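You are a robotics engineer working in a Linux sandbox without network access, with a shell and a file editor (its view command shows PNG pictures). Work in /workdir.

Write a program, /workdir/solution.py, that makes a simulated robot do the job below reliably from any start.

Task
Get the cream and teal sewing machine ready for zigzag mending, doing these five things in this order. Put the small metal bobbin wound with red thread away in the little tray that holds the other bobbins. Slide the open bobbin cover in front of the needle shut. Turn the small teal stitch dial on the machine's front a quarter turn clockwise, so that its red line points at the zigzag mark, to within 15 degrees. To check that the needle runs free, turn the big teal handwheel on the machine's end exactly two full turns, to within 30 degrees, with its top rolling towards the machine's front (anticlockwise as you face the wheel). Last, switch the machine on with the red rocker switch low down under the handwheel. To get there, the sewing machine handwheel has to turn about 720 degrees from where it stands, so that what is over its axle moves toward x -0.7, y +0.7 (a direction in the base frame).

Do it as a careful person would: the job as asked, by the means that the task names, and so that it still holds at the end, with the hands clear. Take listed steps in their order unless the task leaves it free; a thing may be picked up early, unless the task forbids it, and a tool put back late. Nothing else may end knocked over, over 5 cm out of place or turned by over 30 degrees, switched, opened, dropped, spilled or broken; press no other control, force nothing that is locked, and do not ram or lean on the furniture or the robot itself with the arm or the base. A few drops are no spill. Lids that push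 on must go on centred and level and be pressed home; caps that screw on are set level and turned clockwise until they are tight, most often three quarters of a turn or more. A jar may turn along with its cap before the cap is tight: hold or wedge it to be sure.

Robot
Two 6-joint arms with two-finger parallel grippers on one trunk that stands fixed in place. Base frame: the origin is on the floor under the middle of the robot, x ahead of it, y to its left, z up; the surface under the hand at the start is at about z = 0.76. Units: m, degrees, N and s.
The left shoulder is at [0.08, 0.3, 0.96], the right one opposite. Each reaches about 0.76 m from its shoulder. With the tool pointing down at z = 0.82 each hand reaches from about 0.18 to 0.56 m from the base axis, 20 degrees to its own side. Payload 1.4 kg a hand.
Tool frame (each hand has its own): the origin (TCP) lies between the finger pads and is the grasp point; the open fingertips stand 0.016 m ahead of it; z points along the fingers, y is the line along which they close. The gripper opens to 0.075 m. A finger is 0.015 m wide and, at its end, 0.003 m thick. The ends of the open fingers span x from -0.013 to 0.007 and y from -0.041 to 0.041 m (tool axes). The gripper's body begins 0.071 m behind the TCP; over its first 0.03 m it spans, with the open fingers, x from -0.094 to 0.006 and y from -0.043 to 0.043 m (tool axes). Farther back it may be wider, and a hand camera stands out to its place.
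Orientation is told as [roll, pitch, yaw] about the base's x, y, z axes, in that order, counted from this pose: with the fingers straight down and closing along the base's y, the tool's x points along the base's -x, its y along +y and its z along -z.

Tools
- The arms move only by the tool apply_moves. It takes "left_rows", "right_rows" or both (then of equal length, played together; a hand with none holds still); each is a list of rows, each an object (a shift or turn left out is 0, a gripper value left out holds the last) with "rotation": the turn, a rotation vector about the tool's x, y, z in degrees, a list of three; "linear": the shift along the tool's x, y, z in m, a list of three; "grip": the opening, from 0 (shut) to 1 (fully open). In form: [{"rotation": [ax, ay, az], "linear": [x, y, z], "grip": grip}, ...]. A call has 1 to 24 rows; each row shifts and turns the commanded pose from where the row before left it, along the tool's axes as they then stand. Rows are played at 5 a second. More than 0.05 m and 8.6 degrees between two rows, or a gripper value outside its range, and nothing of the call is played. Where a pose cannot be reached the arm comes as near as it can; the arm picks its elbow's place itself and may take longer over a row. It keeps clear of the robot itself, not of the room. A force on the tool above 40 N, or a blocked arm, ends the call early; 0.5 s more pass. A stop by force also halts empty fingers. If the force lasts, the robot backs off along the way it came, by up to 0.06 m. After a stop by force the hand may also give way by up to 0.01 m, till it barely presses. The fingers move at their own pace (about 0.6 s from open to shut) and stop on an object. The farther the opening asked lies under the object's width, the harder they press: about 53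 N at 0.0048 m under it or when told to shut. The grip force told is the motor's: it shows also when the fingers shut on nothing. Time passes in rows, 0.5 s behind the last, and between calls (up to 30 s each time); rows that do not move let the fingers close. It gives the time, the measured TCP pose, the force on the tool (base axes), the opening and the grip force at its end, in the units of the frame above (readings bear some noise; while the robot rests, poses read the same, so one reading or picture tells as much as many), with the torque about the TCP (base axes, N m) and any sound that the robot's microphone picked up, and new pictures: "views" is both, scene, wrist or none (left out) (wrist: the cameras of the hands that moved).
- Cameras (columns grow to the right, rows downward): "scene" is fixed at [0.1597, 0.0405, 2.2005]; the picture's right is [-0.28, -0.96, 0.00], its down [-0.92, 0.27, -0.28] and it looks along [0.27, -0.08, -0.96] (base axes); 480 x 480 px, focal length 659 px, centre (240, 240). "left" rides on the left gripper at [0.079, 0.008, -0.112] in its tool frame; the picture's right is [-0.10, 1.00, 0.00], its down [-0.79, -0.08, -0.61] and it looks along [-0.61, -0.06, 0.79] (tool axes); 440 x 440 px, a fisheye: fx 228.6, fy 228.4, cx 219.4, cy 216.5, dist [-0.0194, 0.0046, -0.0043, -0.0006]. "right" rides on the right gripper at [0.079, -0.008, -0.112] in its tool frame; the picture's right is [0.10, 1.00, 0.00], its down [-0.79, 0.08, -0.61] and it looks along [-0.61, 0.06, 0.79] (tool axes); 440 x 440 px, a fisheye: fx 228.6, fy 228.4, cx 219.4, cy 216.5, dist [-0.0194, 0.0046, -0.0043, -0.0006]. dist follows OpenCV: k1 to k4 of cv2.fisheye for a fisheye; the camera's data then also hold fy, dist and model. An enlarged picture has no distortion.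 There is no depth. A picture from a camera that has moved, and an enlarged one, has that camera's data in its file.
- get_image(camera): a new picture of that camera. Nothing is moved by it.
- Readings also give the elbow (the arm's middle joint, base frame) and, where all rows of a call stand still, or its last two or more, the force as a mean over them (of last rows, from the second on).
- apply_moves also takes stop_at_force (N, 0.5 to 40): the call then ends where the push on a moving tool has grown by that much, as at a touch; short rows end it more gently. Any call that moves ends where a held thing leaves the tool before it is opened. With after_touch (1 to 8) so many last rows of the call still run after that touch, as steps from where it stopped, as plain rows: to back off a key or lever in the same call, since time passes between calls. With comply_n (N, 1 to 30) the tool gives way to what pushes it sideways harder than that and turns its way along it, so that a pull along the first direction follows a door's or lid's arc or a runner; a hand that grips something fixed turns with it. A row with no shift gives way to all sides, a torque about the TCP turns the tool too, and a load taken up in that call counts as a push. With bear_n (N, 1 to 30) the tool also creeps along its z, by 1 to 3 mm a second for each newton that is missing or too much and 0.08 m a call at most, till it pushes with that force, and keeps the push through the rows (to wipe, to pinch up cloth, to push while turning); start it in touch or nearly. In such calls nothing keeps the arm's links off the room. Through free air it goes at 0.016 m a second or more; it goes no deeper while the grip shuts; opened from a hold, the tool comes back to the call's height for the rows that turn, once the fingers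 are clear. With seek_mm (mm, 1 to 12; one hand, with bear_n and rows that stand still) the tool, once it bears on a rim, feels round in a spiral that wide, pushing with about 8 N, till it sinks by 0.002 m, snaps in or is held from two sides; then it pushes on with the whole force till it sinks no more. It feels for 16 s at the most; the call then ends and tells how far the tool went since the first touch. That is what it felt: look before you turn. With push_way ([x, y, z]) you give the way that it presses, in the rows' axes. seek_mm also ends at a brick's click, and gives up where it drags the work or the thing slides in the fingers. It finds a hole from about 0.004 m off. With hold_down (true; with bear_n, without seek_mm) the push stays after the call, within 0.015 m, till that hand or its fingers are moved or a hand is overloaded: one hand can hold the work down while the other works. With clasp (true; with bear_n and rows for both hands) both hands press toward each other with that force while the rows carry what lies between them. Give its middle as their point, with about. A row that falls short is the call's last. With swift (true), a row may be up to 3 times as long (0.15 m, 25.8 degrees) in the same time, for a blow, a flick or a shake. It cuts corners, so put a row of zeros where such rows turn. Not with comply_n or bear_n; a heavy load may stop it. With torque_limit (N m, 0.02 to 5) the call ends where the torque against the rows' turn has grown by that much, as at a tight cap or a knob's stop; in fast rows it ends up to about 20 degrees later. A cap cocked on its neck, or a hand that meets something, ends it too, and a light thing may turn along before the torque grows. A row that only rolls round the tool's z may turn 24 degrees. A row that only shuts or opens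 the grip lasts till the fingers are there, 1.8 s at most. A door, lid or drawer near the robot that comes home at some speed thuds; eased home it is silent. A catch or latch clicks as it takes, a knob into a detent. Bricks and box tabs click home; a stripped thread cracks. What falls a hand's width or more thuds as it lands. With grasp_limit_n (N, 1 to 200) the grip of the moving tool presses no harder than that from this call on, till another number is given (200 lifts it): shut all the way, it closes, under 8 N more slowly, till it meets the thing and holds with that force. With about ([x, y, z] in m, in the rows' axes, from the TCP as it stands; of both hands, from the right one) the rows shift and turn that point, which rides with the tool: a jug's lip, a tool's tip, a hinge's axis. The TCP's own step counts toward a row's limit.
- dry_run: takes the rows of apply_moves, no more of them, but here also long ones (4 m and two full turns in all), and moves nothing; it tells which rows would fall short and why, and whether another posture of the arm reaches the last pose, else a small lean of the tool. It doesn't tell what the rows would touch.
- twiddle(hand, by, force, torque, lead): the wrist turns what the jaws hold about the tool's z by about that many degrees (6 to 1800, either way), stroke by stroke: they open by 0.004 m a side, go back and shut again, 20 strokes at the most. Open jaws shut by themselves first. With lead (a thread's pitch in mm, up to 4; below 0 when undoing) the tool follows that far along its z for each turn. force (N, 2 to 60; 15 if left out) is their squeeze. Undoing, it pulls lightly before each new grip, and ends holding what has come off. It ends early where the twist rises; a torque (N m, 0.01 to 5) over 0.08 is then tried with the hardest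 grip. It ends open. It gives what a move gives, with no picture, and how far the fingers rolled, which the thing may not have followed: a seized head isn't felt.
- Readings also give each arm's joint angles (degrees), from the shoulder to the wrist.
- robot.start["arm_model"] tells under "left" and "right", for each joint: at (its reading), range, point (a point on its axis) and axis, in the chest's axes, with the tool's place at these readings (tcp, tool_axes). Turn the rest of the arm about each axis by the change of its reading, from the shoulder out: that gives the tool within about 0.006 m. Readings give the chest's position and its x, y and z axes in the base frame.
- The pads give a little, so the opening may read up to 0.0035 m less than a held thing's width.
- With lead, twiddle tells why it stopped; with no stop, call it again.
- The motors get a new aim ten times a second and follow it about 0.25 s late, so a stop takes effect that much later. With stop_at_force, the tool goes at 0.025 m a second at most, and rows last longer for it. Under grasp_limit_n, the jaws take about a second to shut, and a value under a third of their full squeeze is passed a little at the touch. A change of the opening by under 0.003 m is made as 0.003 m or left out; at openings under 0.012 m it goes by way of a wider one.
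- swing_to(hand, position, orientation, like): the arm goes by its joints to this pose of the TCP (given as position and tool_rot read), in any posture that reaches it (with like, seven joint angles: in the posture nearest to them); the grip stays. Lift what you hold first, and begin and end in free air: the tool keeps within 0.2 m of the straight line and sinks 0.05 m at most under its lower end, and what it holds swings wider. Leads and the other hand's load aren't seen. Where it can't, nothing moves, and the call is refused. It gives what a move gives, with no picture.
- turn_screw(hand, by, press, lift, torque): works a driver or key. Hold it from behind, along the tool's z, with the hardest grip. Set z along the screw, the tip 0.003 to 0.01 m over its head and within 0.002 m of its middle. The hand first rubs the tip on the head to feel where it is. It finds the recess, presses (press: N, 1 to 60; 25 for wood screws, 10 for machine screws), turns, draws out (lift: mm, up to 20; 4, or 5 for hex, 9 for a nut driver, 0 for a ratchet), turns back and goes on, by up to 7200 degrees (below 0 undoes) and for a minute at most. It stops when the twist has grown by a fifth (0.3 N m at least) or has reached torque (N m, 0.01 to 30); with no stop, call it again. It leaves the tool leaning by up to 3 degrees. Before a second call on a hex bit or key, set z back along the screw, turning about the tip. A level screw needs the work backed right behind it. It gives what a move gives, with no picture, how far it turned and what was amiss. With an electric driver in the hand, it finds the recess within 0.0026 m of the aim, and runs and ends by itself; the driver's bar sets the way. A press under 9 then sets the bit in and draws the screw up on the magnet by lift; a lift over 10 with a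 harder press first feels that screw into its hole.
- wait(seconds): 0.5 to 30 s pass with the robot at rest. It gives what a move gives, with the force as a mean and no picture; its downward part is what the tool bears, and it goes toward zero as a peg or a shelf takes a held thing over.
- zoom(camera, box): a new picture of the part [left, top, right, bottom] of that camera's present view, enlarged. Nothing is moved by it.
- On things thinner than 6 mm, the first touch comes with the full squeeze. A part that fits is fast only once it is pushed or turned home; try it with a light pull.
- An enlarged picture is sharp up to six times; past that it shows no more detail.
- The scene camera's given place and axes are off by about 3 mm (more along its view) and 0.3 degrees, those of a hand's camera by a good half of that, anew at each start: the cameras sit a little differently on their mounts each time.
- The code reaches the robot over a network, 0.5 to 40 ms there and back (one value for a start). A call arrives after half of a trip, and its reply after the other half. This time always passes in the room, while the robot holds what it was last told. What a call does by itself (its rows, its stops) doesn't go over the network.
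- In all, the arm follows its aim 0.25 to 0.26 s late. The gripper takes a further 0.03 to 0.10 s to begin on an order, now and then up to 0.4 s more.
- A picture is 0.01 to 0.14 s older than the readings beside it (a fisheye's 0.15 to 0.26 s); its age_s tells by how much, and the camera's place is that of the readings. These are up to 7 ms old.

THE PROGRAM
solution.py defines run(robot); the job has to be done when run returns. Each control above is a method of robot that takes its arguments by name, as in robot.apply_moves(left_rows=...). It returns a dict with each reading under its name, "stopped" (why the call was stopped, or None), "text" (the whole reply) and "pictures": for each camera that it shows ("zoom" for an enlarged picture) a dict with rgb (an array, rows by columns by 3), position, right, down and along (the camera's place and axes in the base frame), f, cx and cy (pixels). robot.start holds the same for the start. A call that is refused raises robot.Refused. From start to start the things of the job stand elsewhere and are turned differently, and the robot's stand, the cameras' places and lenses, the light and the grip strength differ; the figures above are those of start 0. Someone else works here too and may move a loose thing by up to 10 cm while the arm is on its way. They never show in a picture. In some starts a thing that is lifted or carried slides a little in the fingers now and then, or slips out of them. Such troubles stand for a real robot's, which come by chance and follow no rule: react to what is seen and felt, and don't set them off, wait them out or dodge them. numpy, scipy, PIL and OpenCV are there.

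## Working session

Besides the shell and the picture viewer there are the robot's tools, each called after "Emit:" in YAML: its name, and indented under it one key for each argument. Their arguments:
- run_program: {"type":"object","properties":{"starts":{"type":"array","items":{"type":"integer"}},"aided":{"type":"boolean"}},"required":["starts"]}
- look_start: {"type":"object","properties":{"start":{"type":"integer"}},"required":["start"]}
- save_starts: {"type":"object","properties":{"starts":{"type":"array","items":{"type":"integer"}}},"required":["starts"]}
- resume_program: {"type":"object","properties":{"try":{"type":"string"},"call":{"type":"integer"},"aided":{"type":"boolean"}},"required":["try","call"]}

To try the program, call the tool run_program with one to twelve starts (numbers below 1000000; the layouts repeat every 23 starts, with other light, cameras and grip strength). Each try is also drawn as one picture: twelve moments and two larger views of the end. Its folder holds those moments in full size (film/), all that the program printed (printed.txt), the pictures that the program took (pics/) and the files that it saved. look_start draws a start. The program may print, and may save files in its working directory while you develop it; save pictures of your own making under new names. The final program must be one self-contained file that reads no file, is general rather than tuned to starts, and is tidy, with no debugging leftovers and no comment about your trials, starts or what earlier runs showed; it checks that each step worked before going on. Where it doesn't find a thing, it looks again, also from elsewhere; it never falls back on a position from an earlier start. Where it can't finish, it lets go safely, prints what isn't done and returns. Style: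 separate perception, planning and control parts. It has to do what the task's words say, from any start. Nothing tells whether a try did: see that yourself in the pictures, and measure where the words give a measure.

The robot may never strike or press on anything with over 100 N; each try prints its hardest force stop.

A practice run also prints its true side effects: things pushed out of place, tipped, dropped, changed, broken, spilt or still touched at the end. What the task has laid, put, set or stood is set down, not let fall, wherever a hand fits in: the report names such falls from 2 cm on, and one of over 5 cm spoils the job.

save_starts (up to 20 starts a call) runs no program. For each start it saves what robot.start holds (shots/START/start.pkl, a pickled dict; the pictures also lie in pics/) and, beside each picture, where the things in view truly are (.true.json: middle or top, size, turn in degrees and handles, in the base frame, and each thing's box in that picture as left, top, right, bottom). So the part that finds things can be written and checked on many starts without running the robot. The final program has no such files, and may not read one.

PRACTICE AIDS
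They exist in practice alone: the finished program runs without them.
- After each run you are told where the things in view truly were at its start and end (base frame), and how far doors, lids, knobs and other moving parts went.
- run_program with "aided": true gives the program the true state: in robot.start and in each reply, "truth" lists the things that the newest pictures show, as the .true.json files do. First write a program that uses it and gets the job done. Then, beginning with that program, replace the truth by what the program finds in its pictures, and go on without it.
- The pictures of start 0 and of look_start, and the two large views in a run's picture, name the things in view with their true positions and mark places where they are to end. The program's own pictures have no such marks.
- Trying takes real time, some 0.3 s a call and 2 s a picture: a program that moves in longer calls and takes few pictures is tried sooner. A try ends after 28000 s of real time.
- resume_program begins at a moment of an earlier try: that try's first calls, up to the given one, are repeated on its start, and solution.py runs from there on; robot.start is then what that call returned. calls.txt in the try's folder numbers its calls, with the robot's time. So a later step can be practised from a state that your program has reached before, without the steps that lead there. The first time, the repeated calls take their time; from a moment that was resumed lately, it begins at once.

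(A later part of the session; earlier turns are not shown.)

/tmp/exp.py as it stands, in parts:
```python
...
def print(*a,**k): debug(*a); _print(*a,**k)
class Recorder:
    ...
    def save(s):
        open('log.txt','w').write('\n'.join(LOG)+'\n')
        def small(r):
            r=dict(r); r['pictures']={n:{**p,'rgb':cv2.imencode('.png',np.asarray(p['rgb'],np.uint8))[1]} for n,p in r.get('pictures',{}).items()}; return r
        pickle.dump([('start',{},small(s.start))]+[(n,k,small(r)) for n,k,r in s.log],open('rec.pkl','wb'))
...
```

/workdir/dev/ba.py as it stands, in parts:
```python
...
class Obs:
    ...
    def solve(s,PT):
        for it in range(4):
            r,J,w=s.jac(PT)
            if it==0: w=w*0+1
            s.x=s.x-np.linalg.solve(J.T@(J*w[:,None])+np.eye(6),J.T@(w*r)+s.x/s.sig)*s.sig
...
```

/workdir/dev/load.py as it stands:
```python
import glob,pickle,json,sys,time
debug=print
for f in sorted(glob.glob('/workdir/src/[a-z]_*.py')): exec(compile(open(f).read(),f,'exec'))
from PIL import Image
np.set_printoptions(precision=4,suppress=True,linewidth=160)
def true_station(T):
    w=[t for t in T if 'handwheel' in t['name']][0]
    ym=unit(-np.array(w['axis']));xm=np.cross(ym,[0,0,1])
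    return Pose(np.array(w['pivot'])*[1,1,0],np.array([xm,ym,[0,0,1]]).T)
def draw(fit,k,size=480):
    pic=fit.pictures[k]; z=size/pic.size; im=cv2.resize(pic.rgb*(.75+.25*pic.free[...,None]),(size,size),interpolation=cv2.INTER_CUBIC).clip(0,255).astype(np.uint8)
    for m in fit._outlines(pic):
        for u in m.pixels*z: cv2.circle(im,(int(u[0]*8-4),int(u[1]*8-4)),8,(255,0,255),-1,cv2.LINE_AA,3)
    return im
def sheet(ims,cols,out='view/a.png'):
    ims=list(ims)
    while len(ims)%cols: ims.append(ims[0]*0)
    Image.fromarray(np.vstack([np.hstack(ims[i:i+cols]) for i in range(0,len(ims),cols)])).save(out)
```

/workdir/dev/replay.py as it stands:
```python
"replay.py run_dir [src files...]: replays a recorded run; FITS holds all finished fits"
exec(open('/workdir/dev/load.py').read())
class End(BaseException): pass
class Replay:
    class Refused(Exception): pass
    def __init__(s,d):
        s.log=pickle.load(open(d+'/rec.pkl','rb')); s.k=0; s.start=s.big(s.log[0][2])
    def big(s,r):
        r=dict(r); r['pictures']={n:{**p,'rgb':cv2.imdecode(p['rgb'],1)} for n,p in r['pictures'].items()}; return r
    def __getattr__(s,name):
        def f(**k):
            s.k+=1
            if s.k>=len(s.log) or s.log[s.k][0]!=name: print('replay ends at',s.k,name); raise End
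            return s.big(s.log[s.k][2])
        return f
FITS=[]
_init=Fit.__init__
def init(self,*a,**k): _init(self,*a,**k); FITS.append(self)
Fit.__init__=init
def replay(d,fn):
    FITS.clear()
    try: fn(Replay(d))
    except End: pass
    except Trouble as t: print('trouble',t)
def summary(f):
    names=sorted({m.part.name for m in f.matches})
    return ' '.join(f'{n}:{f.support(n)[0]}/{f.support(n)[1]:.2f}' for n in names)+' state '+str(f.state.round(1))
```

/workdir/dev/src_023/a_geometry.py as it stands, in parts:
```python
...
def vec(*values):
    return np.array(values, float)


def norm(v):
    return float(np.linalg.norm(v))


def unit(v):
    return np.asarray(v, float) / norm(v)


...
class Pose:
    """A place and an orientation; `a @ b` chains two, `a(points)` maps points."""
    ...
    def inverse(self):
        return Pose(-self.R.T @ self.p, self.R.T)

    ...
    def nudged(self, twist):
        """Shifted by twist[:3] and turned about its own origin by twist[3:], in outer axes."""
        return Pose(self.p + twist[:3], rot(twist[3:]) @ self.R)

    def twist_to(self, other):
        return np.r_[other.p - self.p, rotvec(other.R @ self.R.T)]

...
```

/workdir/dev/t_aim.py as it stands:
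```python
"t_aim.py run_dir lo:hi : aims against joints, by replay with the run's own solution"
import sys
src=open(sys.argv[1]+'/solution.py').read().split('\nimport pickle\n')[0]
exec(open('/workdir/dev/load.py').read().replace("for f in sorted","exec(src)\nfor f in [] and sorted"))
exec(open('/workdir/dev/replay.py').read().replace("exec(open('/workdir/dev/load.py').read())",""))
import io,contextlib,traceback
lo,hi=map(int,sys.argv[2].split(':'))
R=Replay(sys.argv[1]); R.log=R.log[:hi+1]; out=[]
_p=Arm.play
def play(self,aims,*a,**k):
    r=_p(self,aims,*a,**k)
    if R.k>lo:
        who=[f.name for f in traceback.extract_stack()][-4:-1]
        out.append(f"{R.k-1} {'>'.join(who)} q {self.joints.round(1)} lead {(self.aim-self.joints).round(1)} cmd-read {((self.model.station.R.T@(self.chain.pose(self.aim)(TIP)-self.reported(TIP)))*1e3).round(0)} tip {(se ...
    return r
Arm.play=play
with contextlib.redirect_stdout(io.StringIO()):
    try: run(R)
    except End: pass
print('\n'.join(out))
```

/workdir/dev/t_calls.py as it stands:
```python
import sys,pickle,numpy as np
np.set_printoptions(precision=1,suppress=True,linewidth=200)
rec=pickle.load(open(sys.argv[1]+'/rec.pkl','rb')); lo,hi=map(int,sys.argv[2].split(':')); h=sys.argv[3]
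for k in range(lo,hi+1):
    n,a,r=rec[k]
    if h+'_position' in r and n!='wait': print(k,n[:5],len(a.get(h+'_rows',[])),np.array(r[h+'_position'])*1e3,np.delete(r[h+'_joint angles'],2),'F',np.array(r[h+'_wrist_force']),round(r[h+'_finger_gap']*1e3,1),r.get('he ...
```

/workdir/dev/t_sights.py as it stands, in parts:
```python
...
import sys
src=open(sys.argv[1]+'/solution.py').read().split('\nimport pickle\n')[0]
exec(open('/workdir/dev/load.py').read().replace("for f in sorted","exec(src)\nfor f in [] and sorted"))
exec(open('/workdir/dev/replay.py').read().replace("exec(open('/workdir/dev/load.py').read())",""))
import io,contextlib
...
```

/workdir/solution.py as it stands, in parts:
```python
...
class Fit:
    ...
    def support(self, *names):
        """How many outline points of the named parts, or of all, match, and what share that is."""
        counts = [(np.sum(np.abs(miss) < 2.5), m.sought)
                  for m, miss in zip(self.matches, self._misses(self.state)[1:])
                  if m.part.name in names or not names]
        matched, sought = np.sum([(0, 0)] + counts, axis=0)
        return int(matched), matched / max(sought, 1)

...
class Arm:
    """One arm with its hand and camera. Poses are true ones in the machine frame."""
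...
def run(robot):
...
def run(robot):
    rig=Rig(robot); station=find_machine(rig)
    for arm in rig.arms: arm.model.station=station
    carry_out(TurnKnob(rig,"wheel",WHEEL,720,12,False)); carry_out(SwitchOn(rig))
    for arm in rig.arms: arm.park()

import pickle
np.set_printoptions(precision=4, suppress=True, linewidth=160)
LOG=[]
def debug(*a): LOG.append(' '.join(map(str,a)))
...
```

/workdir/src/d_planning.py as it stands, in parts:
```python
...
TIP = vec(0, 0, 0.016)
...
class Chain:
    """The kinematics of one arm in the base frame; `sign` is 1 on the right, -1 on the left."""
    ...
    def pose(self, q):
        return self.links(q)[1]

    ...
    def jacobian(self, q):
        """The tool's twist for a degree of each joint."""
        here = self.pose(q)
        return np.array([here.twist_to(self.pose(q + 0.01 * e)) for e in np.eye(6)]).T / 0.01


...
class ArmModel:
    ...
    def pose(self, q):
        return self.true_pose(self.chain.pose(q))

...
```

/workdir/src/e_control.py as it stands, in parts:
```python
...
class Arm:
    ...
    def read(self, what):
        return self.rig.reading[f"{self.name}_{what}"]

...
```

```bash
cd /workdir && timeout 500 python dev/t_aim.py runs/035_start35 8:75 | cut -c1-190; python dev/t_calls.py runs/035_start35 9:43 right
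```

```text
10 take_hold>travel>follow q [ 9.2 57.7 49.1  1.7 77.7 92.6] lead [ 0.1  0.9 -1.2  1.1  0.3  0.2] cmd-read [ 1.  1. -5.] tip [  9. -50. 995.]
14 glide>trace>follow q [ 9.1 62.5 39.   8.1 77.6 93.6] lead [-0.2  1.  -1.8  0.6 -0.6  0.4] cmd-read [2. 0. 1.] tip [  9. -52. 990.]
15 glide>settle>ease q [ 9.  63.6 35.5  8.5 76.8 94. ] lead [-0.1  0.3  0.3  0.5 -0.2  0.2] cmd-read [-1.  0. -8.] tip [  12.  -51. 1005.]
16 glide>settle>ease q [ 9.1 63.7 37.4  8.8 76.9 93.8] lead [ 0.1 -1.2  0.6 -0.8  0.4 -0.2] cmd-read [-0. -0. 13.] tip [  9. -49. 986.]
17 glide>settle>ease q [ 9.1 63.2 37.7  8.5 77.3 93.7] lead [ 0.1 -1.5  0.5 -0.9  0.3 -0.1] cmd-read [-1. -0. 19.] tip [ 10. -50. 990.]
18 glide>settle>ease q [ 9.1 62.4 38.7  7.5 76.9 93.8] lead [ 0.1 -1.  -0.5 -0.1  0.2 -0.2] cmd-read [-1.  0. 16.] tip [  8. -50. 997.]
22 glide>trace>follow q [ 9.  63.3 36.7  8.6 77.4 94. ] lead [-0.   0.7 -0.8  0.6  0.3  0.2] cmd-read [ 1. -1. -5.] tip [ 10. -51. 996.]
23 run_up>trace>follow q [ 9.3 63.7 35.8  9.2 77.7 94.1] lead [ 0.1  0.5 -0.2  0.2  0.2  0.1] cmd-read [ 0.  2. -5.] tip [ 10. -49. 995.]
24 run_up>step_to>ease q [ 9.6 63.9 35.2  9.5 77.9 94.1] lead [ 0.2  0.5 -0.1 -0.   0.4  0.1] cmd-read [ 1.  1. -5.] tip [  9. -45. 996.]
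25 run_up>step_to>ease q [ 9.9 64.2 34.8  9.4 78.3 94.2] lead [ 0.2  0.6 -0.2  0.1  0.4  0.1] cmd-read [ 1.  1. -7.] tip [  9. -42. 996.]
26 run_up>step_to>ease q [10.3 64.6 34.   9.6 78.7 94.3] lead [ 0.2  0.7 -0.2  0.4  0.4  0.2] cmd-read [ 1.  1. -9.] tip [ 10. -37. 997.]
27 run_up>step_to>ease q [10.7 65.  34.   9.9 79.  94.4] lead [ 0.2  0.8 -1.   0.8  0.5  0.2] cmd-read [ 1.  1. -4.] tip [  9. -34. 991.]
28 run_up>step_to>ease q [11.1 65.6 31.8 11.  79.4 94.5] lead [ 0.1  0.7 -0.5  0.5  0.4  0.3] cmd-read [ 1. -0. -7.] tip [  9. -29. 998.]
29 turn>take_hold>slide_in q [12.4 67.6 28.6 11.8 81.6 95.7] lead [ 0.6  2.  -3.4  2.5  0.  -0.3] cmd-read [-1.  7. -6.] tip [ 12. -18. 996.]
30 take_hold>trace>follow q [ 9.1 64.  36.   8.9 78.  94.1] lead [-0.2 -1.2  0.8 -0.5 -0.7 -0.5] cmd-read [-2. -1. 10.] tip [ 11. -51. 991.]
34 glide>trace>follow q [ 9.  64.  34.9  9.8 77.5 94. ] lead [-0.2  0.9 -1.   0.7 -0.1 -0.4] cmd-read [ 1. -2. -7.] tip [  9. -50. 997.]
35 run_up>trace>follow q [ 9.3 64.9 33.2 10.1 77.6 94. ] lead [ 0.1  0.4  0.   0.7  0.5 -0.2] cmd-read [-0.  1. -8.] tip [ 10. -46. 998.]
36 run_up>step_to>ease q [ 9.6 65.3 32.6 11.4 78.3 94. ] lead [ 0.2  0.2  0.3  0.   0.4 -0.1] cmd-read [-0.  1. -6.] tip [ 10. -44. 994.]
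37 run_up>step_to>ease q [10.  65.7 31.6 11.4 78.5 94.1] lead [ 0.1 -0.1  0.8 -0.3  0.5  0. ] cmd-read [-0.  1. -6.] tip [ 10. -40. 996.]
38 run_up>step_to>ease q [10.2 65.6 31.6 11.1 78.7 94.1] lead [ 0.2  0.2  0.7 -0.1  0.6  0.3] cmd-read [-0.  1. -8.] tip [ 10. -38. 998.]
39 run_up>step_to>ease q [10.6 66.  31.3 11.5 79.4 94.2] lead [0.1 0.4 0.1 0.2 0.3 0.5] cmd-read [ 0.  1. -7.] tip [ 10. -34. 995.]
40 run_up>step_to>ease q [10.9 66.1 30.5 11.9 79.4 94.7] lead [ 0.1  0.9 -0.6  0.4  0.3  0.3] cmd-read [ 1.  1. -8.] tip [  9. -31. 998.]
42 carry_out>let_go>grip q [11.8 70.9 27.6 14.6 81.4 95.3] lead [ 0.1 -0.3  0.3  0.  -0.1  0. ] cmd-read [-1.  1.  1.] tip [ 11. -24. 950.]
45 tour>travel>follow q [  0.5  68.7  44.  -35.   14.7 -84.1] lead [-0.   1.1  1.1  2.6  0.4 -2.1] cmd-read [  3.  -1. -26.] tip [ -35.  -75. 1021.]
51 take_hold>travel>follow q [ 9.1 55.9 50.   0.7 77.9 92.3] lead [ 0.2  2.2 -1.2  1.8  0.6  0.4] cmd-read [  3.   0. -25.] tip [   8.  -49. 1015.]
55 glide>trace>follow q [ 9.3 62.5 38.   8.3 77.4 93.4] lead [ 0.   1.  -0.9  0.8 -0.3  0.4] cmd-read [ 1.  1. -7.] tip [  9. -49. 997.]
59 glide>trace>follow q [ 9.1 63.4 34.8  9.4 77.3 93.5] lead [-0.2  1.2  0.3  0.2 -0.3  0.5] cmd-read [  1.  -1. -18.] tip [  10.  -51. 1008.]
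60 glide>settle>ease q [ 9.  64.3 35.8  9.2 77.3 94. ] lead [-0.1  0.8  0.  -0.3 -0.4  0.3] cmd-read [ 1. -0. -9.] tip [ 10. -51. 989.]
61 glide>settle>ease q [ 9.2 64.  34.7  8.9 77.  93.8] lead [-0.  -0.5  0.5  0.  -0.1 -0.2] cmd-read [-1. -0.  2.] tip [  10.  -48. 1003.]
62 glide>settle>ease q [ 9.1 63.5 35.3  9.9 77.1 93.5] lead [-0.1  0.   0.7 -0.4  0.2  0.1] cmd-read [ 1. -2. -4.] tip [   8.  -51. 1000.]
63 glide>settle>ease q [ 9.1 64.1 36.7  8.2 77.3 93.8] lead [-0.1  0.3 -0.4  0.6  0.2  0.2] cmd-read [ 1. -2. -3.] tip [ 10. -51. 989.]
64 run_up>trace>follow q [ 9.4 63.6 35.9  9.  77.4 93.9] lead [ 0.1  1.2 -1.4  0.8  0.3  0.2] cmd-read [ 2.  1. -8.] tip [  8. -47. 998.]
65 run_up>step_to>ease q [ 9.7 63.8 34.4  9.1 77.6 93.9] lead [ 0.1  2.  -1.5  1.5  0.5  0.3] cmd-read [  2.   1. -18.] tip [   9.  -44. 1007.]
66 run_up>step_to>ease q [10.  65.6 32.3 10.7 78.2 94.1] lead [ 0.2  1.4 -0.2  0.8  0.4  0.3] cmd-read [  1.   1. -20.] tip [ 10. -41. 996.]
67 run_up>step_to>ease q [10.4 66.2 32.3 11.  78.3 94.1] lead [0.1 0.5 0.4 0.2 0.6 0.4] cmd-read [ -0.   1. -11.] tip [ 10. -37. 987.]
68 run_up>step_to>ease q [10.7 65.9 31.5 11.8 78.9 94.3] lead [ 0.1  0.4  1.  -0.9  0.4  0.4] cmd-read [  1.   0. -10.] tip [  9. -34. 995.]
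69 run_up>step_to>ease q [11.1 66.5 32.1 10.1 79.2 94.5] lead [0.1 0.  0.1 0.2 0.3 0.3] cmd-read [-0.  0. -2.] tip [ 11. -30. 988.]
70 turn>take_hold>slide_in q [12.8 67.2 28.6 12.5 80.8 95.2] lead [ 0.2  2.7 -4.6  2.3  0.3  0.1] cmd-read [ 3.  2. -6.] tip [   7.  -12. 1000.]
72 carry_out>let_go>grip q [12.7 68.7 26.6 12.2 80.7 95.6] lead [ 0.1 -0.3  1.4  0.2  0.   0. ] cmd-read [-2.  0. -8.] tip [ 11. -13. 998.]
73 let_go>trace>follow q [ 8.7 63.1 35.5  8.3 77.1 94. ] lead [ 0.  -0.3  1.9 -1.3 -0.3  0.2] cmd-read [-1.  2. -7.] tip [  11.  -56. 1011.]
9 apply 24 [ 717.  -170.5 1044.8] [  0.4  52.5  53.1  -7.4  37.7 -14.3] F [-0.4 -0.3 -0.8] 75.1 
10 apply 24 [ 697.3 -129.1 1033.4] [ 6.9 42.8 71.1 -5.7 72.  80.2] F [ 4.6 -0.7 -0.4] 75.1 
11 apply 11 [ 749.5 -109.5 1016.6] [ 9.2 57.7 49.1  1.7 77.7 92.6] F [-4.8 -0.9 -1.4] 75.1 
15 apply 3 [ 759.6 -108.9 1018.2] [ 9.1 62.5 39.   8.1 77.6 93.6] F [-15.4  -2.4  -3. ] 75.1 
16 apply 4 [ 762.7 -107.3 1032.5] [ 9.  63.6 35.5  8.5 76.8 94. ] F [-10.   -1.3  -1.2] 75.1 
17 apply 4 [ 760.2 -106.  1014.7] [ 9.1 63.7 37.4  8.8 76.9 93.8] F [15.2  2.2  1.2] 75.1 
18 apply 4 [ 760.6 -107.  1018.3] [ 9.1 63.2 37.7  8.5 77.3 93.7] F [ 3.9  0.  -2.7] 75.1 
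19 apply 4 [ 759.1 -106.3 1025. ] [ 9.1 62.4 38.7  7.5 76.9 93.8] F [-1.5 -0.3 -1.9] 75.1 
23 apply 2 [ 762.4 -108.9 1026.2] [ 9.  63.3 36.7  8.6 77.4 94. ] F [-17.1  -3.5  -1.3] 75.1 
24 apply 2 [ 762.5 -106.1 1025.5] [ 9.3 63.7 35.8  9.2 77.7 94.1] F [-16.9  -2.7  -2.1] 75.1 
25 apply 4 [ 762.  -102.4 1026.1] [ 9.6 63.9 35.2  9.5 77.9 94.1] F [-8.9 -1.7 -1.2] 75.1 
26 apply 4 [ 762.   -99.3 1026.7] [ 9.9 64.2 34.8  9.4 78.3 94.2] F [-10.2  -2.7  -0.3] 75.1 
27 apply 4 [ 762.3  -94.9 1027.4] [10.3 64.6 34.   9.6 78.7 94.3] F [-10.3  -1.7  -0.7] 75.1 
28 apply 4 [ 761.7  -91.3 1021.6] [10.7 65.  34.   9.9 79.  94.4] F [3.3 0.6 1.1] 75.1 
29 apply 4 [ 762.   -86.7 1028.6] [11.1 65.6 31.8 11.  79.4 94.5] F [-10.4  -2.4  -2.1] 75.1 
30 apply 6 [ 764.4  -75.2 1025.9] [12.4 67.6 28.6 11.8 81.6 95.7] F [-36.2  -8.6  -5.3] 75.1 
31 apply 5 [ 763.6 -108.3 1021.5] [ 9.1 64.  36.   8.9 78.  94.1] F [7.2 1.7 2.4] 75.1 
35 apply 2 [ 763.3 -109.3 1027.7] [ 9.  64.  34.9  9.8 77.5 94. ] F [-13.7  -2.2  -1.7] 75.1 
36 apply 2 [ 764.7 -105.5 1028.5] [ 9.3 64.9 33.2 10.1 77.6 94. ] F [-12.2  -2.4  -2.8] 75.1 
37 apply 4 [ 764.  -103.1 1024.7] [ 9.6 65.3 32.6 11.4 78.3 94. ] F [-2.3 -1.   0.3] 75.1 
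38 apply 4 [ 764.3  -99.2 1027.4] [10.  65.7 31.6 11.4 78.5 94.1] F [ 1.7 -0.2  2. ] 75.1 
39 apply 4 [ 764.2  -97.2 1029.1] [10.2 65.6 31.6 11.1 78.7 94.1] F [-17.   -3.6  -2.2] 75.1 
40 apply 4 [ 764.   -92.9 1025.6] [10.6 66.  31.3 11.5 79.4 94.2] F [-3.4 -1.3  0.9] 75.1 
41 apply 4 [ 763.3  -90.  1028.8] [10.9 66.1 30.5 11.9 79.4 94.7] F [-9.5 -1.7 -0.9] 75.1 
42 apply 7 [765.  -81.  983.4] [11.9 70.6 27.9 14.6 81.3 95.3] F [12.   1.8  0.4] 74.8 
43 apply 1 [765.8 -82.4 982.4] [11.8 70.9 27.6 14.6 81.4 95.3] F [14.1  2.7 -0.3] 75.1 
```

```bash
cd /workdir && cat > dev/t_cal2.py <<'E'
exec(open('/workdir/dev/load.py').read())
np.set_printoptions(precision=1,suppress=True,linewidth=200)
D=[];mis=[]
for f in sorted(glob.glob('runs/*/sights2.pkl')):
    rows=pickle.load(open(f,'rb'))
    for name,sign in (('left',-1),('right',1)):
        ch=Chain(sign); rs=[r for r in rows if r['name']==name]
        for r in rs:
            rep=Pose(r['rp'],r['rR']); r['true']=Pose(r['sp'],r['sR'])@Pose(r['p'],r['R'])@rep.inverse@ch.pose(r['q']); r['J']=ch.jacobian(r['q'])
            r['tw']=ch.pose(r['q']).twist_to(r['true']); mis.append(ch.pose(r['q']).twist_to(rep)*([1e3]*3+[1]*3))
        if len(rs)>1: D.append((f[5:20]+name,ch,rs))
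print('mismatch',np.mean(mis,0).round(2).tolist(),np.std(mis,0).round(2).tolist())
def ev(spread,shift,npos,nrot,show=False):
    E=[];F=[]
    for tag,ch,rs in D:
        H=np.eye(9);b=np.zeros(9);off=np.zeros(6);res=np.zeros(6);noise=np.r_[[npos]*3,[nrot]*3];out=[]
        for i,r in enumerate(rs):
            pred=ch.pose(r['q']+off).nudged(res)
            if i and np.abs(r['q']-rs[i-1]['q']).max()>15:
                d=(r['true'](TIP)-pred(TIP))*1e3; rad=unit(pred.p-ch.root)@d; E.append((norm(d),abs(rad))); out.append(round(rad))
                if len(out)==1: F.append(E[-1])
            A=np.c_[r['J']*spread,np.eye(6,3)*shift]/noise[:,None]
            H+=A.T@A;b+=A.T@(r['tw']/noise);off=np.linalg.solve(H,b)[:6]*spread;res=ch.pose(r['q']+off).twist_to(r['true'])
        if show: print(tag,off,(res[:3]*1e3),out)
    return np.mean(E,0),np.percentile(E,90,axis=0),np.max(E,0),np.mean(F,0),np.max(F,0)
for sp in ([2]*6,[0.7,1.2,1.5,3.5,2,2.5],[1,1,1,3,3,3],[0.5,0.5,0.5,3,3,3]):
  for shift in (0.003,0.006):
    for npos,nrot in ((0.002,0.5),(0.002,1.0),(0.002,0.25)):
        print(sp,shift,npos,nrot,*ev(np.array(sp),shift,npos,nrot))
ev(np.array([1,1,1,3,3,3]),0.004,0.002,0.5,True)
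E
python dev/t_cal2.py
```

```text
mismatch [0.0, -0.01, 0.0, -0.0, -0.0, -0.0] [0.19, 0.32, 0.4, 0.04, 0.06, 0.05]
[2, 2, 2, 2, 2, 2] 0.003 0.002 0.5 [4.1 1.9] [6.4 4.9] [19.3 16.8] [6.7 4.1] [19.3 16.8]
[2, 2, 2, 2, 2, 2] 0.003 0.002 1.0 [4.  1.9] [6.5 4.3] [18.8 17.1] [6.7 4.3] [18.8 17.1]
[2, 2, 2, 2, 2, 2] 0.003 0.002 0.25 [4.1 2. ] [6.6 4.7] [19.5 16.8] [6.7 4.4] [19.5 16.8]
[2, 2, 2, 2, 2, 2] 0.006 0.002 0.5 [3.8 1.8] [6.1 4.2] [18.7 16.2] [6.2 3.9] [18.7 16.2]
[2, 2, 2, 2, 2, 2] 0.006 0.002 1.0 [3.8 1.8] [6.1 4.1] [18.5 16.7] [6.4 4.2] [18.5 16.7]
[2, 2, 2, 2, 2, 2] 0.006 0.002 0.25 [3.9 1.8] [5.9 3.9] [18.7 16. ] [6.2 3.9] [18.7 16. ]
[0.7, 1.2, 1.5, 3.5, 2, 2.5] 0.003 0.002 0.5 [3.9 1.8] [6.2 4.7] [19.8 17.8] [6.3 4.2] [19.8 17.8]
[0.7, 1.2, 1.5, 3.5, 2, 2.5] 0.003 0.002 1.0 [3.9 1.7] [6.1 4.2] [20.7 19.6] [6.2 3.9] [20.7 19.6]
[0.7, 1.2, 1.5, 3.5, 2, 2.5] 0.003 0.002 0.25 [4.  1.9] [6.4 4.4] [19.5 17.1] [6.5 4.4] [19.5 17.1]
[0.7, 1.2, 1.5, 3.5, 2, 2.5] 0.006 0.002 0.5 [3.7 1.6] [6.  3.6] [18.9 17.1] [5.9 3.7] [18.9 17.1]
[0.7, 1.2, 1.5, 3.5, 2, 2.5] 0.006 0.002 1.0 [3.6 1.6] [5.9 3.9] [19.7 18.6] [5.9 3.6] [19.7 18.6]
[0.7, 1.2, 1.5, 3.5, 2, 2.5] 0.006 0.002 0.25 [3.8 1.7] [5.8 3.5] [18.6 16.5] [6.  3.9] [18.6 16.5]
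[1, 1, 1, 3, 3, 3] 0.003 0.002 0.5 [3.9 1.8] [6.1 4.6] [19.4 17. ] [6.1 3.8] [19.4 17. ]
[1, 1, 1, 3, 3, 3] 0.003 0.002 1.0 [3.8 1.8] [6.  4.3] [19.8 18.2] [6.1 3.7] [19.8 18.2]
[1, 1, 1, 3, 3, 3] 0.003 0.002 0.25 [3.9 1.9] [6.2 4.5] [19.3 16.7] [6.2 4.1] [19.3 16.7]
[1, 1, 1, 3, 3, 3] 0.006 0.002 0.5 [3.7 1.7] [5.9 3.6] [18.8 16.5] [5.8 3.6] [18.8 16.5]
[1, 1, 1, 3, 3, 3] 0.006 0.002 1.0 [3.7 1.6] [5.9 3.7] [19.1 17.5] [5.8 3.6] [19.1 17.5]
[1, 1, 1, 3, 3, 3] 0.006 0.002 0.25 [3.8 1.7] [5.9 3.7] [18.7 16.3] [5.9 3.8] [18.7 16.3]
[0.5, 0.5, 0.5, 3, 3, 3] 0.003 0.002 0.5 [3.8 1.8] [6.  4.3] [19.3 17.4] [5.7 3.4] [19.3 17.4]
[0.5, 0.5, 0.5, 3, 3, 3] 0.003 0.002 1.0 [3.8 1.7] [5.8 3.8] [20.8 19.7] [5.7 3.5] [20.8 19.7]
[0.5, 0.5, 0.5, 3, 3, 3] 0.003 0.002 0.25 [3.9 1.8] [6.1 4.4] [18.9 16.6] [5.8 3.7] [18.9 16.6]
[0.5, 0.5, 0.5, 3, 3, 3] 0.006 0.002 0.5 [3.7 1.7] [5.8 3.9] [18.6 16.8] [5.6 3.3] [18.6 16.8]
[0.5, 0.5, 0.5, 3, 3, 3] 0.006 0.002 1.0 [3.7 1.6] [5.8 3.5] [19.4 18.2] [5.6 3.3] [19.4 18.2]
[0.5, 0.5, 0.5, 3, 3, 3] 0.006 0.002 0.25 [3.8 1.7] [5.9 3.9] [18.3 16.3] [5.7 3.5] [18.3 16.3]
019_start53/sigleft [-0.3  1.2 -1.1  4.4 -1.  -2.3] [15.   2.1 -0.3] [0, 2, -2, -2, 3, -2, 2, -1]
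019_start53/sigright [ 0.5  0.8 -0.7  3.7  2.3 -0.9] [14.5  6.6 -0.1] [4, -1, 4, 1, -1, 1, -1, 2, 0, 0, -1, 0]
019_start58/sigleft [-0.7  0.1  1.1  3.3 -1.6 -0.3] [14.6 -4.2  0.7] [1, 3, -2, 1, -2, 1, 0, 0, 0, 0]
019_start58/sigright [ 1.   0.6 -1.2  5.2  1.7  0.2] [11.6 -7.  -3.8] [-6, 4, -2, 2, -5, 5, 0, 1, -2, 8, 0, 3]
019_start69/sigleft [ 0.4 -1.   0.8 -3.9  1.7 -1.4] [-13.5  -2.2  -0.1] [0, -1, 0, -1, 4, -1, -1, 1, 3, -1, 1]
019_start69/sigright [-0.7 -0.9  0.4 -0.2 -2.9 -0.4] [ 1.6 -2.9 -3.3] [11, -3, 3, -2, 2, -2, 2, -2, -1, 0]
019_start72/sigleft [-0.5  0.1  0.7  2.2 -2.   5.8] [15.1 10.2 -1.1] [17, -12, -1, -1, -1, 1, -3, -4, 0, -1]
019_start72/sigright [ 0.4 -0.7  0.9 -1.5  0.7  0.9] [ 2.3  1.2 -1.2] [5, 0, 0, 0, 0, 0, 0, 0, 1, 2]
019_start84/sigleft [-0.2  0.4 -0.2  3.2  0.1 -0.2] [ 9.8  0.5 -0.9] [2, -1, 5, 1, -2, 0, 1, -1, -1, 1, -1]
019_start84/sigright [ 0.2 -0.8  1.4 -4.7  0.4 -0.2] [-11.8   4.7   2.4] [-4, 1, -2, 1, 0, 1, 0, 2, 2, 1]
020_start1/sighleft [ 0.8 -0.3  0.4 -0.2  2.8 -1.3] [ 2.7 -4.5 -0.1] [0, 2, -1, 0, -1, -1, -1, -1, 1, -1, 0, -2]
024_start171/siright [ 0.1 -0.5  0.8 -0.3  0.5 -2.4] [-3.4  4.1  0.1] [0, 0, 0, 0, 0, 0, 0, 0, 1, 0]
024_start220/siright [-0.1 -0.4  0.2 -1.8  0.9 -1.7] [-16.6  -1.    1.5] [-6, 1, -1, 1, -1, 1, -2, 1, -1, 2, 0, -2]
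024_start685/siright [-0.3  0.1 -0.4  0.7  0.  -1.4] [-4.9  5.8  0.9] [4, 0, -6, 7, -2, -1, 4, -4, 2, -2, 2, -1]
026_start2322/sleft [ 0.9 -0.5  0.9 -2.9  2.1  2.8] [-9.   9.7 -0.4] [0, 0, 2, -1, 0, -1, 1, 1, -1, 2, -2]
026_start2322/sright [-0.3 -0.3 -0.1  4.9 -0.6  3.2] [12.2  6.3 -3.9] [0, 2, -1, 1, -1, 1, 0, 1, 2, 1, 2, -1]
026_start870/sileft [ 0.2 -0.5  0.2 -3.2 -0.1 -0.3] [-15.8  -0.4   0.1] [-1, -8, 4, 3, -1, 0, 0, 0, 0, 0, 0, 0, 0, 0, 0, 0, 1, 0, 1, 0]
035_start35/sigright [ 0.9  0.3 -1.7  5.7  1.9  0.3] [10.8 -1.5 -8.2] [-6, 5, -2, 5, -4, 3, -4, 3, 0, 5, 2, 1, 1, 1, 5, -2, 1]
```

```bash
cd /workdir && cat >> dev/t_cal2.py <<'E'
print('=========')
def ev2(spread,shift,npos,nrot,q0,show=False):
    E=[];F=[]
    for tag,ch,rs in D:
        J0=ch.jacobian(q0)[:3]
        H=np.eye(9);b=np.zeros(9);off=np.zeros(6);res=np.zeros(6);noise=np.r_[[npos]*3,[nrot]*3];out=[]
        for i,r in enumerate(rs):
            pred=ch.pose(r['q']+off).nudged(res)
            if i and np.abs(r['q']-rs[i-1]['q']).max()>15:
                d=(r['true'](TIP)-pred(TIP))*1e3; rad=unit(pred.p-ch.root)@d; E.append((norm(d),abs(rad))); out.append(round(rad))
                if len(out)==1: F.append(E[-1])
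            A=np.c_[(r['J']-np.vstack([J0,0*J0]))*spread,np.eye(6,3)*shift]/noise[:,None]
            H+=A.T@A;b+=A.T@(r['tw']/noise);x=np.linalg.solve(H,b);off=x[:6]*spread;res=ch.pose(r['q']+off).twist_to(r['true'])
        if show: print(tag,off,x[6:]*shift*1e3,out)
    return np.mean(E,0),np.percentile(E,90,axis=0),np.max(E,0),np.mean(F,0),np.max(F,0)
q0=vec(0,26,92,62,90,0)
for sp in ([1,1,1,3,3,3],[0.5,0.5,0.5,3,3,3]):
  for shift in (0.002,0.004,0.008):
    for npos,nrot in ((0.002,0.5),(0.002,1.0)):
        print(sp,shift,npos,nrot,*ev2(np.array(sp),shift,npos,nrot,q0))
ev2(np.array([1,1,1,3,3,3]),0.004,0.002,0.5,q0,True)
E
python dev/t_cal2.py | sed -n '/=====/,$p'
```

```text
=========
[1, 1, 1, 3, 3, 3] 0.002 0.002 0.5 [3.7 1.6] [5.9 3.4] [18.7 16.3] [5.3 3. ] [18.7 16.3]
[1, 1, 1, 3, 3, 3] 0.002 0.002 1.0 [3.7 1.6] [6.  3.3] [18.5 16.3] [5.2 2.9] [18.5 16.3]
[1, 1, 1, 3, 3, 3] 0.004 0.002 0.5 [3.6 1.5] [5.9 3.3] [18.4 16.3] [5.3 3.1] [18.4 16.3]
[1, 1, 1, 3, 3, 3] 0.004 0.002 1.0 [3.6 1.5] [5.8 3.3] [18.3 16.4] [5.2 3. ] [18.3 16.4]
[1, 1, 1, 3, 3, 3] 0.008 0.002 0.5 [3.6 1.6] [5.8 3.2] [18.  16.1] [5.5 3.2] [18.  16.1]
[1, 1, 1, 3, 3, 3] 0.008 0.002 1.0 [3.6 1.5] [5.7 3.2] [17.9 16.3] [5.4 3.2] [17.9 16.3]
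[0.5, 0.5, 0.5, 3, 3, 3] 0.002 0.002 0.5 [3.7 1.6] [5.9 4. ] [18.6 16.6] [5.2 2.8] [18.6 16.6]
[0.5, 0.5, 0.5, 3, 3, 3] 0.002 0.002 1.0 [3.7 1.6] [6.  3.8] [18.5 16.5] [5.1 2.7] [18.5 16.5]
[0.5, 0.5, 0.5, 3, 3, 3] 0.004 0.002 0.5 [3.7 1.6] [5.8 3.7] [18.3 16.5] [5.3 2.9] [18.3 16.5]
[0.5, 0.5, 0.5, 3, 3, 3] 0.004 0.002 1.0 [3.6 1.6] [5.8 3.5] [18.2 16.6] [5.2 2.9] [18.2 16.6]
[0.5, 0.5, 0.5, 3, 3, 3] 0.008 0.002 0.5 [3.7 1.6] [5.9 3.7] [18.  16.3] [5.4 3.1] [18.  16.3]
[0.5, 0.5, 0.5, 3, 3, 3] 0.008 0.002 1.0 [3.6 1.6] [5.8 3.5] [17.9 16.5] [5.4 3.1] [17.9 16.5]
019_start53/sigleft [-0.4  0.5 -0.4  4.4 -1.1 -2.4] [1.5 1.1 0.8] [1, 2, -2, -1, 3, -2, 2, 0]
019_start53/sigright [ 0.5  0.4 -0.3  3.7  2.3 -0.9] [2.2 0.9 0.9] [2, -1, 2, 1, -1, 1, -2, 2, 0, 0, -1, 0]
019_start58/sigleft [-0.7 -0.2  1.6  3.1 -1.6 -0.3] [-5.1 -6.   0.9] [-1, 3, -2, 0, -2, 2, 0, 0, 0, 0]
019_start58/sigright [ 1.3  0.2 -1.4  5.7  2.   0.2] [-5.7 -9.3 -1. ] [-5, 4, -1, 1, -4, 4, 1, 0, -2, 9, -1, 3]
019_start69/sigleft [ 0.3 -0.7  0.4 -3.9  1.6 -1.5] [-2.1  2.3  0.3] [-1, 0, -2, 0, 3, 0, 0, 1, 1, 0, 1]
019_start69/sigright [-0.6 -1.1  0.4 -0.  -2.8 -0.4] [1.4 0.2 1. ] [6, -1, 1, -1, 1, -1, 1, -1, -1, 1]
019_start72/sigleft [-0.3  0.   1.2  1.9 -1.8  5.9] [4.9 5.3 0.2] [16, -12, -2, -1, 0, 3, -3, -2, -1, -1]
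019_start72/sigright [ 0.4 -0.7  0.9 -1.5  0.7  0.9] [3.5 1.1 0.3] [3, 0, 0, 0, 0, 0, 0, 0, 1, 2]
019_start84/sigleft [-0.2  0.2  0.2  3.   0.1 -0.2] [-1.7  3.5  0.2] [1, -1, 5, 0, -2, -1, 2, -1, -1, 1, -1]
019_start84/sigright [ 0.2 -0.3  0.9 -4.7  0.5 -0.2] [ 1.4  2.4 -0. ] [-2, 0, -1, 0, 0, 0, 0, 2, 2, 1]
020_start1/sighleft [ 0.6 -0.6  0.5 -0.2  2.8 -1.5] [ 3.5 -1.5  0.5] [1, 2, -2, 0, 0, -1, 0, -1, 1, 0, 0, -2]
024_start171/siright [-0.  -0.2  0.6 -0.3  0.4 -2.4] [-4.7  0.3 -0.5] [0, 0, 0, 0, 0, 0, 0, 0, 1, -1]
024_start220/siright [-0.2  0.2 -0.4 -1.9  0.8 -1.7] [-7.9 -4.6  0.5] [-4, 2, 0, 1, -1, 1, -1, 1, -1, 1, 1, -3]
024_start685/siright [-0.4  0.3 -0.5  0.6 -0.1 -1.4] [-4.3  2.3  1.6] [3, 1, -7, 7, -2, 0, 3, -3, 2, -2, 2, -2]
026_start2322/sleft [ 0.9 -0.1  0.6 -2.9  2.1  2.8] [ 0.5  7.7 -0.3] [0, 1, 2, -1, 0, -1, 0, 1, -1, 2, -3]
026_start2322/sright [-0.2 -0.7  0.3  4.9 -0.5  3.2] [-9.1  9.5  0.7] [-1, 2, -1, 1, -1, 1, 0, 1, 1, 2, 2, 0]
026_start870/sileft [ 0.1 -0.2 -0.5 -2.8 -0.1 -0.3] [-2.9 -3.9 -0.5] [1, -7, 3, 3, -1, 0, 0, 0, 0, 0, 0, 0, 0, 0, 0, -1, 0, -1, 1, 0]
035_start35/sigright [ 1.  -0.2 -1.7  6.2  1.9  0.4] [-5.5 -3.2 -2.1] [-6, 4, -1, 3, -2, 1, -2, 1, 1, 5, 3, 0, 2, 0, 7, -3, 1]
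```

```bash
cd /workdir && cat > dev/t_share.py <<'E'
"t_share.py run_dir : shares of named parts at each sighting"
import sys
src=open(sys.argv[1]+'/solution.py').read().split('\nimport pickle\n')[0]
exec(open('/workdir/dev/load.py').read().replace("for f in sorted","exec(src)\nfor f in [] and sorted"))
exec(open('/workdir/dev/replay.py').read().replace("exec(open('/workdir/dev/load.py').read())",""))
import io,contextlib
R=Replay(sys.argv[1]); out=[]
_s=Arm.sight
def sight(self,focus,names=(),*a,**k):
    n=len(FITS); r=_s(self,focus,names,*a,**k); f=FITS[n]
    if names and (r is None or f.support(*names)[1]<0.62): out.append(f"{sys.argv[1][5:]} {R.k} {names} {r is not None} {summary(f)}")
    return r
Arm.sight=sight
with contextlib.redirect_stdout(io.StringIO()):
    try: run(R)
    except End: pass
print('\n'.join(out))
E
(for r in 035_start35 035_start32 033_start685 019_start53 019_start58 019_start69 019_start72 019_start84 024_start171 024_start220 024_start685 026_start870 026_start2322; do echo runs/$r; done | OMP_NUM_THREADS=1 timeout 570 xargs -P2 -n1 python dev/t_share.py) | cut -c1-220 | grep .
```

```text
035_start32 361 ['wheel'] True bed:6/0.86 switch:8/0.89 wheel:32/0.58 state [ 0.4 -0.8 -0.   0.5 -0.1 -0.4]
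035_start32 512 ['dial'] False bed:7/0.37 button:6/0.55 dial:11/1.00 display:91/0.95 head:22/0.65 plate:34/0.74 slider:11/0.79 switch:0/0.00 wheel:21/0.88 state [ 0.6 -0.  -0.  -0.4 -0.7  0.2]
033_start685 178 ['wheel'] True bed:6/0.75 switch:18/0.90 wheel:34/0.62 state [ 0.2 -0.   0.   0.   0.4  0.1]
033_start685 234 ['wheel'] True bed:6/0.75 switch:18/0.90 wheel:34/0.62 state [ 0.4 -0.3 -0.1  0.3  0.1 -0.1]
033_start685 427 ['dial'] False bed:8/0.38 button:9/0.82 dial:6/0.75 display:62/0.65 head:21/0.60 plate:35/0.76 slider:14/1.00 switch:0/0.00 wheel:21/0.91 state [-0.3  0.5  0.1 -0.   0.2  0. ]
035_start35 55 ['wheel'] True bed:7/0.78 dial:10/1.00 ring:9/0.90 switch:15/0.83 wheel:31/0.56 state [-1.  -0.5 -0.7 -0.4 -0.2 -0.2]
035_start35 86 ['wheel'] False bed:7/0.78 dial:14/1.00 display:13/0.76 ring:6/1.00 switch:19/0.95 wheel:10/0.19 state [-0.9 -0.3 -0.7 -0.4 -0.1 -0.1]
035_start35 99 ['wheel'] False bed:8/0.89 dial:12/0.92 display:12/0.80 ring:5/0.83 switch:17/0.85 wheel:11/0.20 state [-0.9 -0.3 -0.6 -0.3 -0.1 -0.1]
035_start35 112 ['wheel'] True bed:6/0.60 dial:13/1.00 display:7/0.78 ring:5/0.62 switch:16/0.84 wheel:33/0.59 state [-1.2 -0.5 -0.7 -0.3 -0.2 -0.2]
035_start35 134 ['wheel'] True bed:7/0.78 dial:10/1.00 ring:4/0.80 switch:15/0.83 wheel:32/0.59 state [-0.2 -0.3 -0.1  0.2 -0.3 -0.1]
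035_start35 156 ['wheel'] True bed:7/0.78 dial:10/1.00 ring:6/0.86 switch:16/0.89 wheel:33/0.61 state [-0.3 -0.1 -0.   0.1 -0.1  0.1]
035_start35 177 ['wheel'] True bed:8/0.80 dial:9/1.00 ring:4/0.80 switch:15/0.83 wheel:34/0.62 state [-0.1  0.1  0.1 -0.2 -0.  -0.1]
035_start35 225 ['wheel'] False bed:7/0.78 dial:14/0.93 display:11/0.79 ring:11/1.00 switch:16/0.84 wheel:8/0.15 state [-0.9 -0.2 -0.7 -0.3 -0.1 -0.1]
035_start35 286 ['wheel'] True bed:7/0.78 dial:8/1.00 switch:15/0.79 wheel:32/0.58 state [-0.5  0.5  0.4 -0.4 -0.6 -0.2]
035_start35 354 ['wheel'] False bed:8/0.89 dial:10/1.00 display:9/0.75 switch:19/0.95 wheel:9/0.17 state [-0.6  0.  -0.6 -0.6 -0.   0. ]
035_start35 692 ['dial'] False bed:8/0.40 button:7/0.64 dial:9/1.00 display:92/0.96 head:22/0.63 plate:34/0.77 slider:12/0.86 switch:0/0.00 wheel:21/0.84 state [ 0.2 -0.5  0.2 -0.6 -0.4 -0. ]
019_start53 471 ['dial'] False bed:13/0.50 button:6/0.60 dial:5/1.00 display:90/0.94 head:22/0.63 plate:32/0.71 slider:12/0.86 switch:0/0.00 wheel:22/0.92 state [-0.3 -0.3  0.5 -0.4 -0.4  0.1]
019_start58 246 ['wheel'] True bed:8/0.89 switch:17/0.81 wheel:31/0.57 state [-0.3 -2.2 -1.3  0.7  0.  -0.6]
019_start58 717 ['dial'] False bed:3/0.21 button:7/0.64 display:94/0.98 head:24/0.71 plate:33/0.82 slider:11/0.79 switch:0/0.00 wheel:23/0.92 state [ 0.9 -0.3 -0.1 -0.2 -0.7  0. ]
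019_start58 777 ['dial'] False bed:7/0.39 button:7/0.64 display:93/0.97 head:22/0.65 plate:34/0.79 slider:11/0.79 switch:0/0.00 wheel:21/0.88 state [ 0.5 -0.3  0.2 -0.5 -0.4  0.1]
019_start69 8 ['head', 'dial'] False bed:0/0.00 button:0/0.00 display:0/0.00 head:5/0.42 plate:17/0.47 ring:0/0.00 slider:0/0.00 state [-0.5 -1.4 -0.4 -0.1  1.5 -2.3]
019_start69 450 ['dial'] False bed:14/0.52 button:7/0.64 display:93/0.97 head:25/0.71 plate:32/0.78 slider:11/0.79 switch:0/0.00 wheel:20/0.87 state [ 0.6 -0.3 -1.1 -0.2  0.5 -0.9]
019_start72 480 ['dial'] False bed:15/0.50 button:5/0.56 dial:8/0.80 display:35/0.36 head:23/0.68 plate:31/0.72 slider:11/0.85 switch:12/0.52 wheel:22/0.79 state [-0.1  0.1 -0.4  0.1 -0.1  0. ]
024_start171 320 ['dial'] False bed:15/0.56 button:7/0.64 dial:5/1.00 display:87/0.91 head:21/0.60 plate:30/0.67 slider:13/0.93 switch:0/0.00 wheel:20/0.87 state [-0.4  0.2 -0.  -0.3  0.3 -0. ]
019_start84 458 ['dial'] False bed:27/0.66 button:5/0.56 display:36/0.38 head:24/0.71 plate:29/0.69 slider:10/0.77 switch:15/0.65 wheel:25/0.93 state [-0.5  0.1 -1.   0.2  0.6 -0. ]
024_start220 318 ['dial'] False bed:12/0.46 button:7/0.64 dial:10/1.00 display:91/0.95 head:22/0.63 plate:34/0.74 slider:13/0.93 switch:0/0.00 wheel:21/0.88 state [-0.6  0.2  0.4  0.1  0.3 -0. ]
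024_start685 537 ['dial'] False bed:11/0.46 button:8/0.73 dial:11/0.92 display:61/0.64 head:23/0.66 plate:35/0.74 slider:13/0.93 switch:0/0.00 wheel:20/0.91 state [-0.   0.2  0.1  0.1  0.1 -0.1]
026_start2322 504 ['dial'] False bed:10/0.42 button:6/0.55 dial:10/0.83 display:95/0.99 head:22/0.65 plate:35/0.74 slider:13/0.93 switch:0/0.00 wheel:21/0.91 state [ 0.6 -0.  -0.5 -0.5 -0.9  0.3]
```

```bash
cd /workdir && python - <<'E'
import pickle,cv2,numpy as np
from PIL import Image
rec=pickle.load(open('runs/035_start35/rec.pkl','rb'))
ims=[]
for k in (86,112):
    p=rec[k][2]['pictures']; n=list(p)[0]; im=cv2.imdecode(p[n]['rgb'],1); print(k,n,im.shape)
    f=cv2.GaussianBlur(im.astype(np.float32),(0,0),1.2)
    t=(f[...,1]-f[...,0])/(f[...,1]+f[...,0]+10); d=np.log(f.max(-1)+8)
    g=lambda a,lo,hi: np.dstack([np.clip((a-lo)/(hi-lo),0,1)*255]*3).astype(np.uint8)
    ims.append(np.hstack([cv2.resize(x,(400,400)) for x in (im,g(t,-0.15,0.3),g(d,4,5.6))]))
Image.fromarray(np.vstack(ims)).save('view/a.png')
E
```

```text
86 zoom (440, 440, 3)
112 zoom (440, 440, 3)
```

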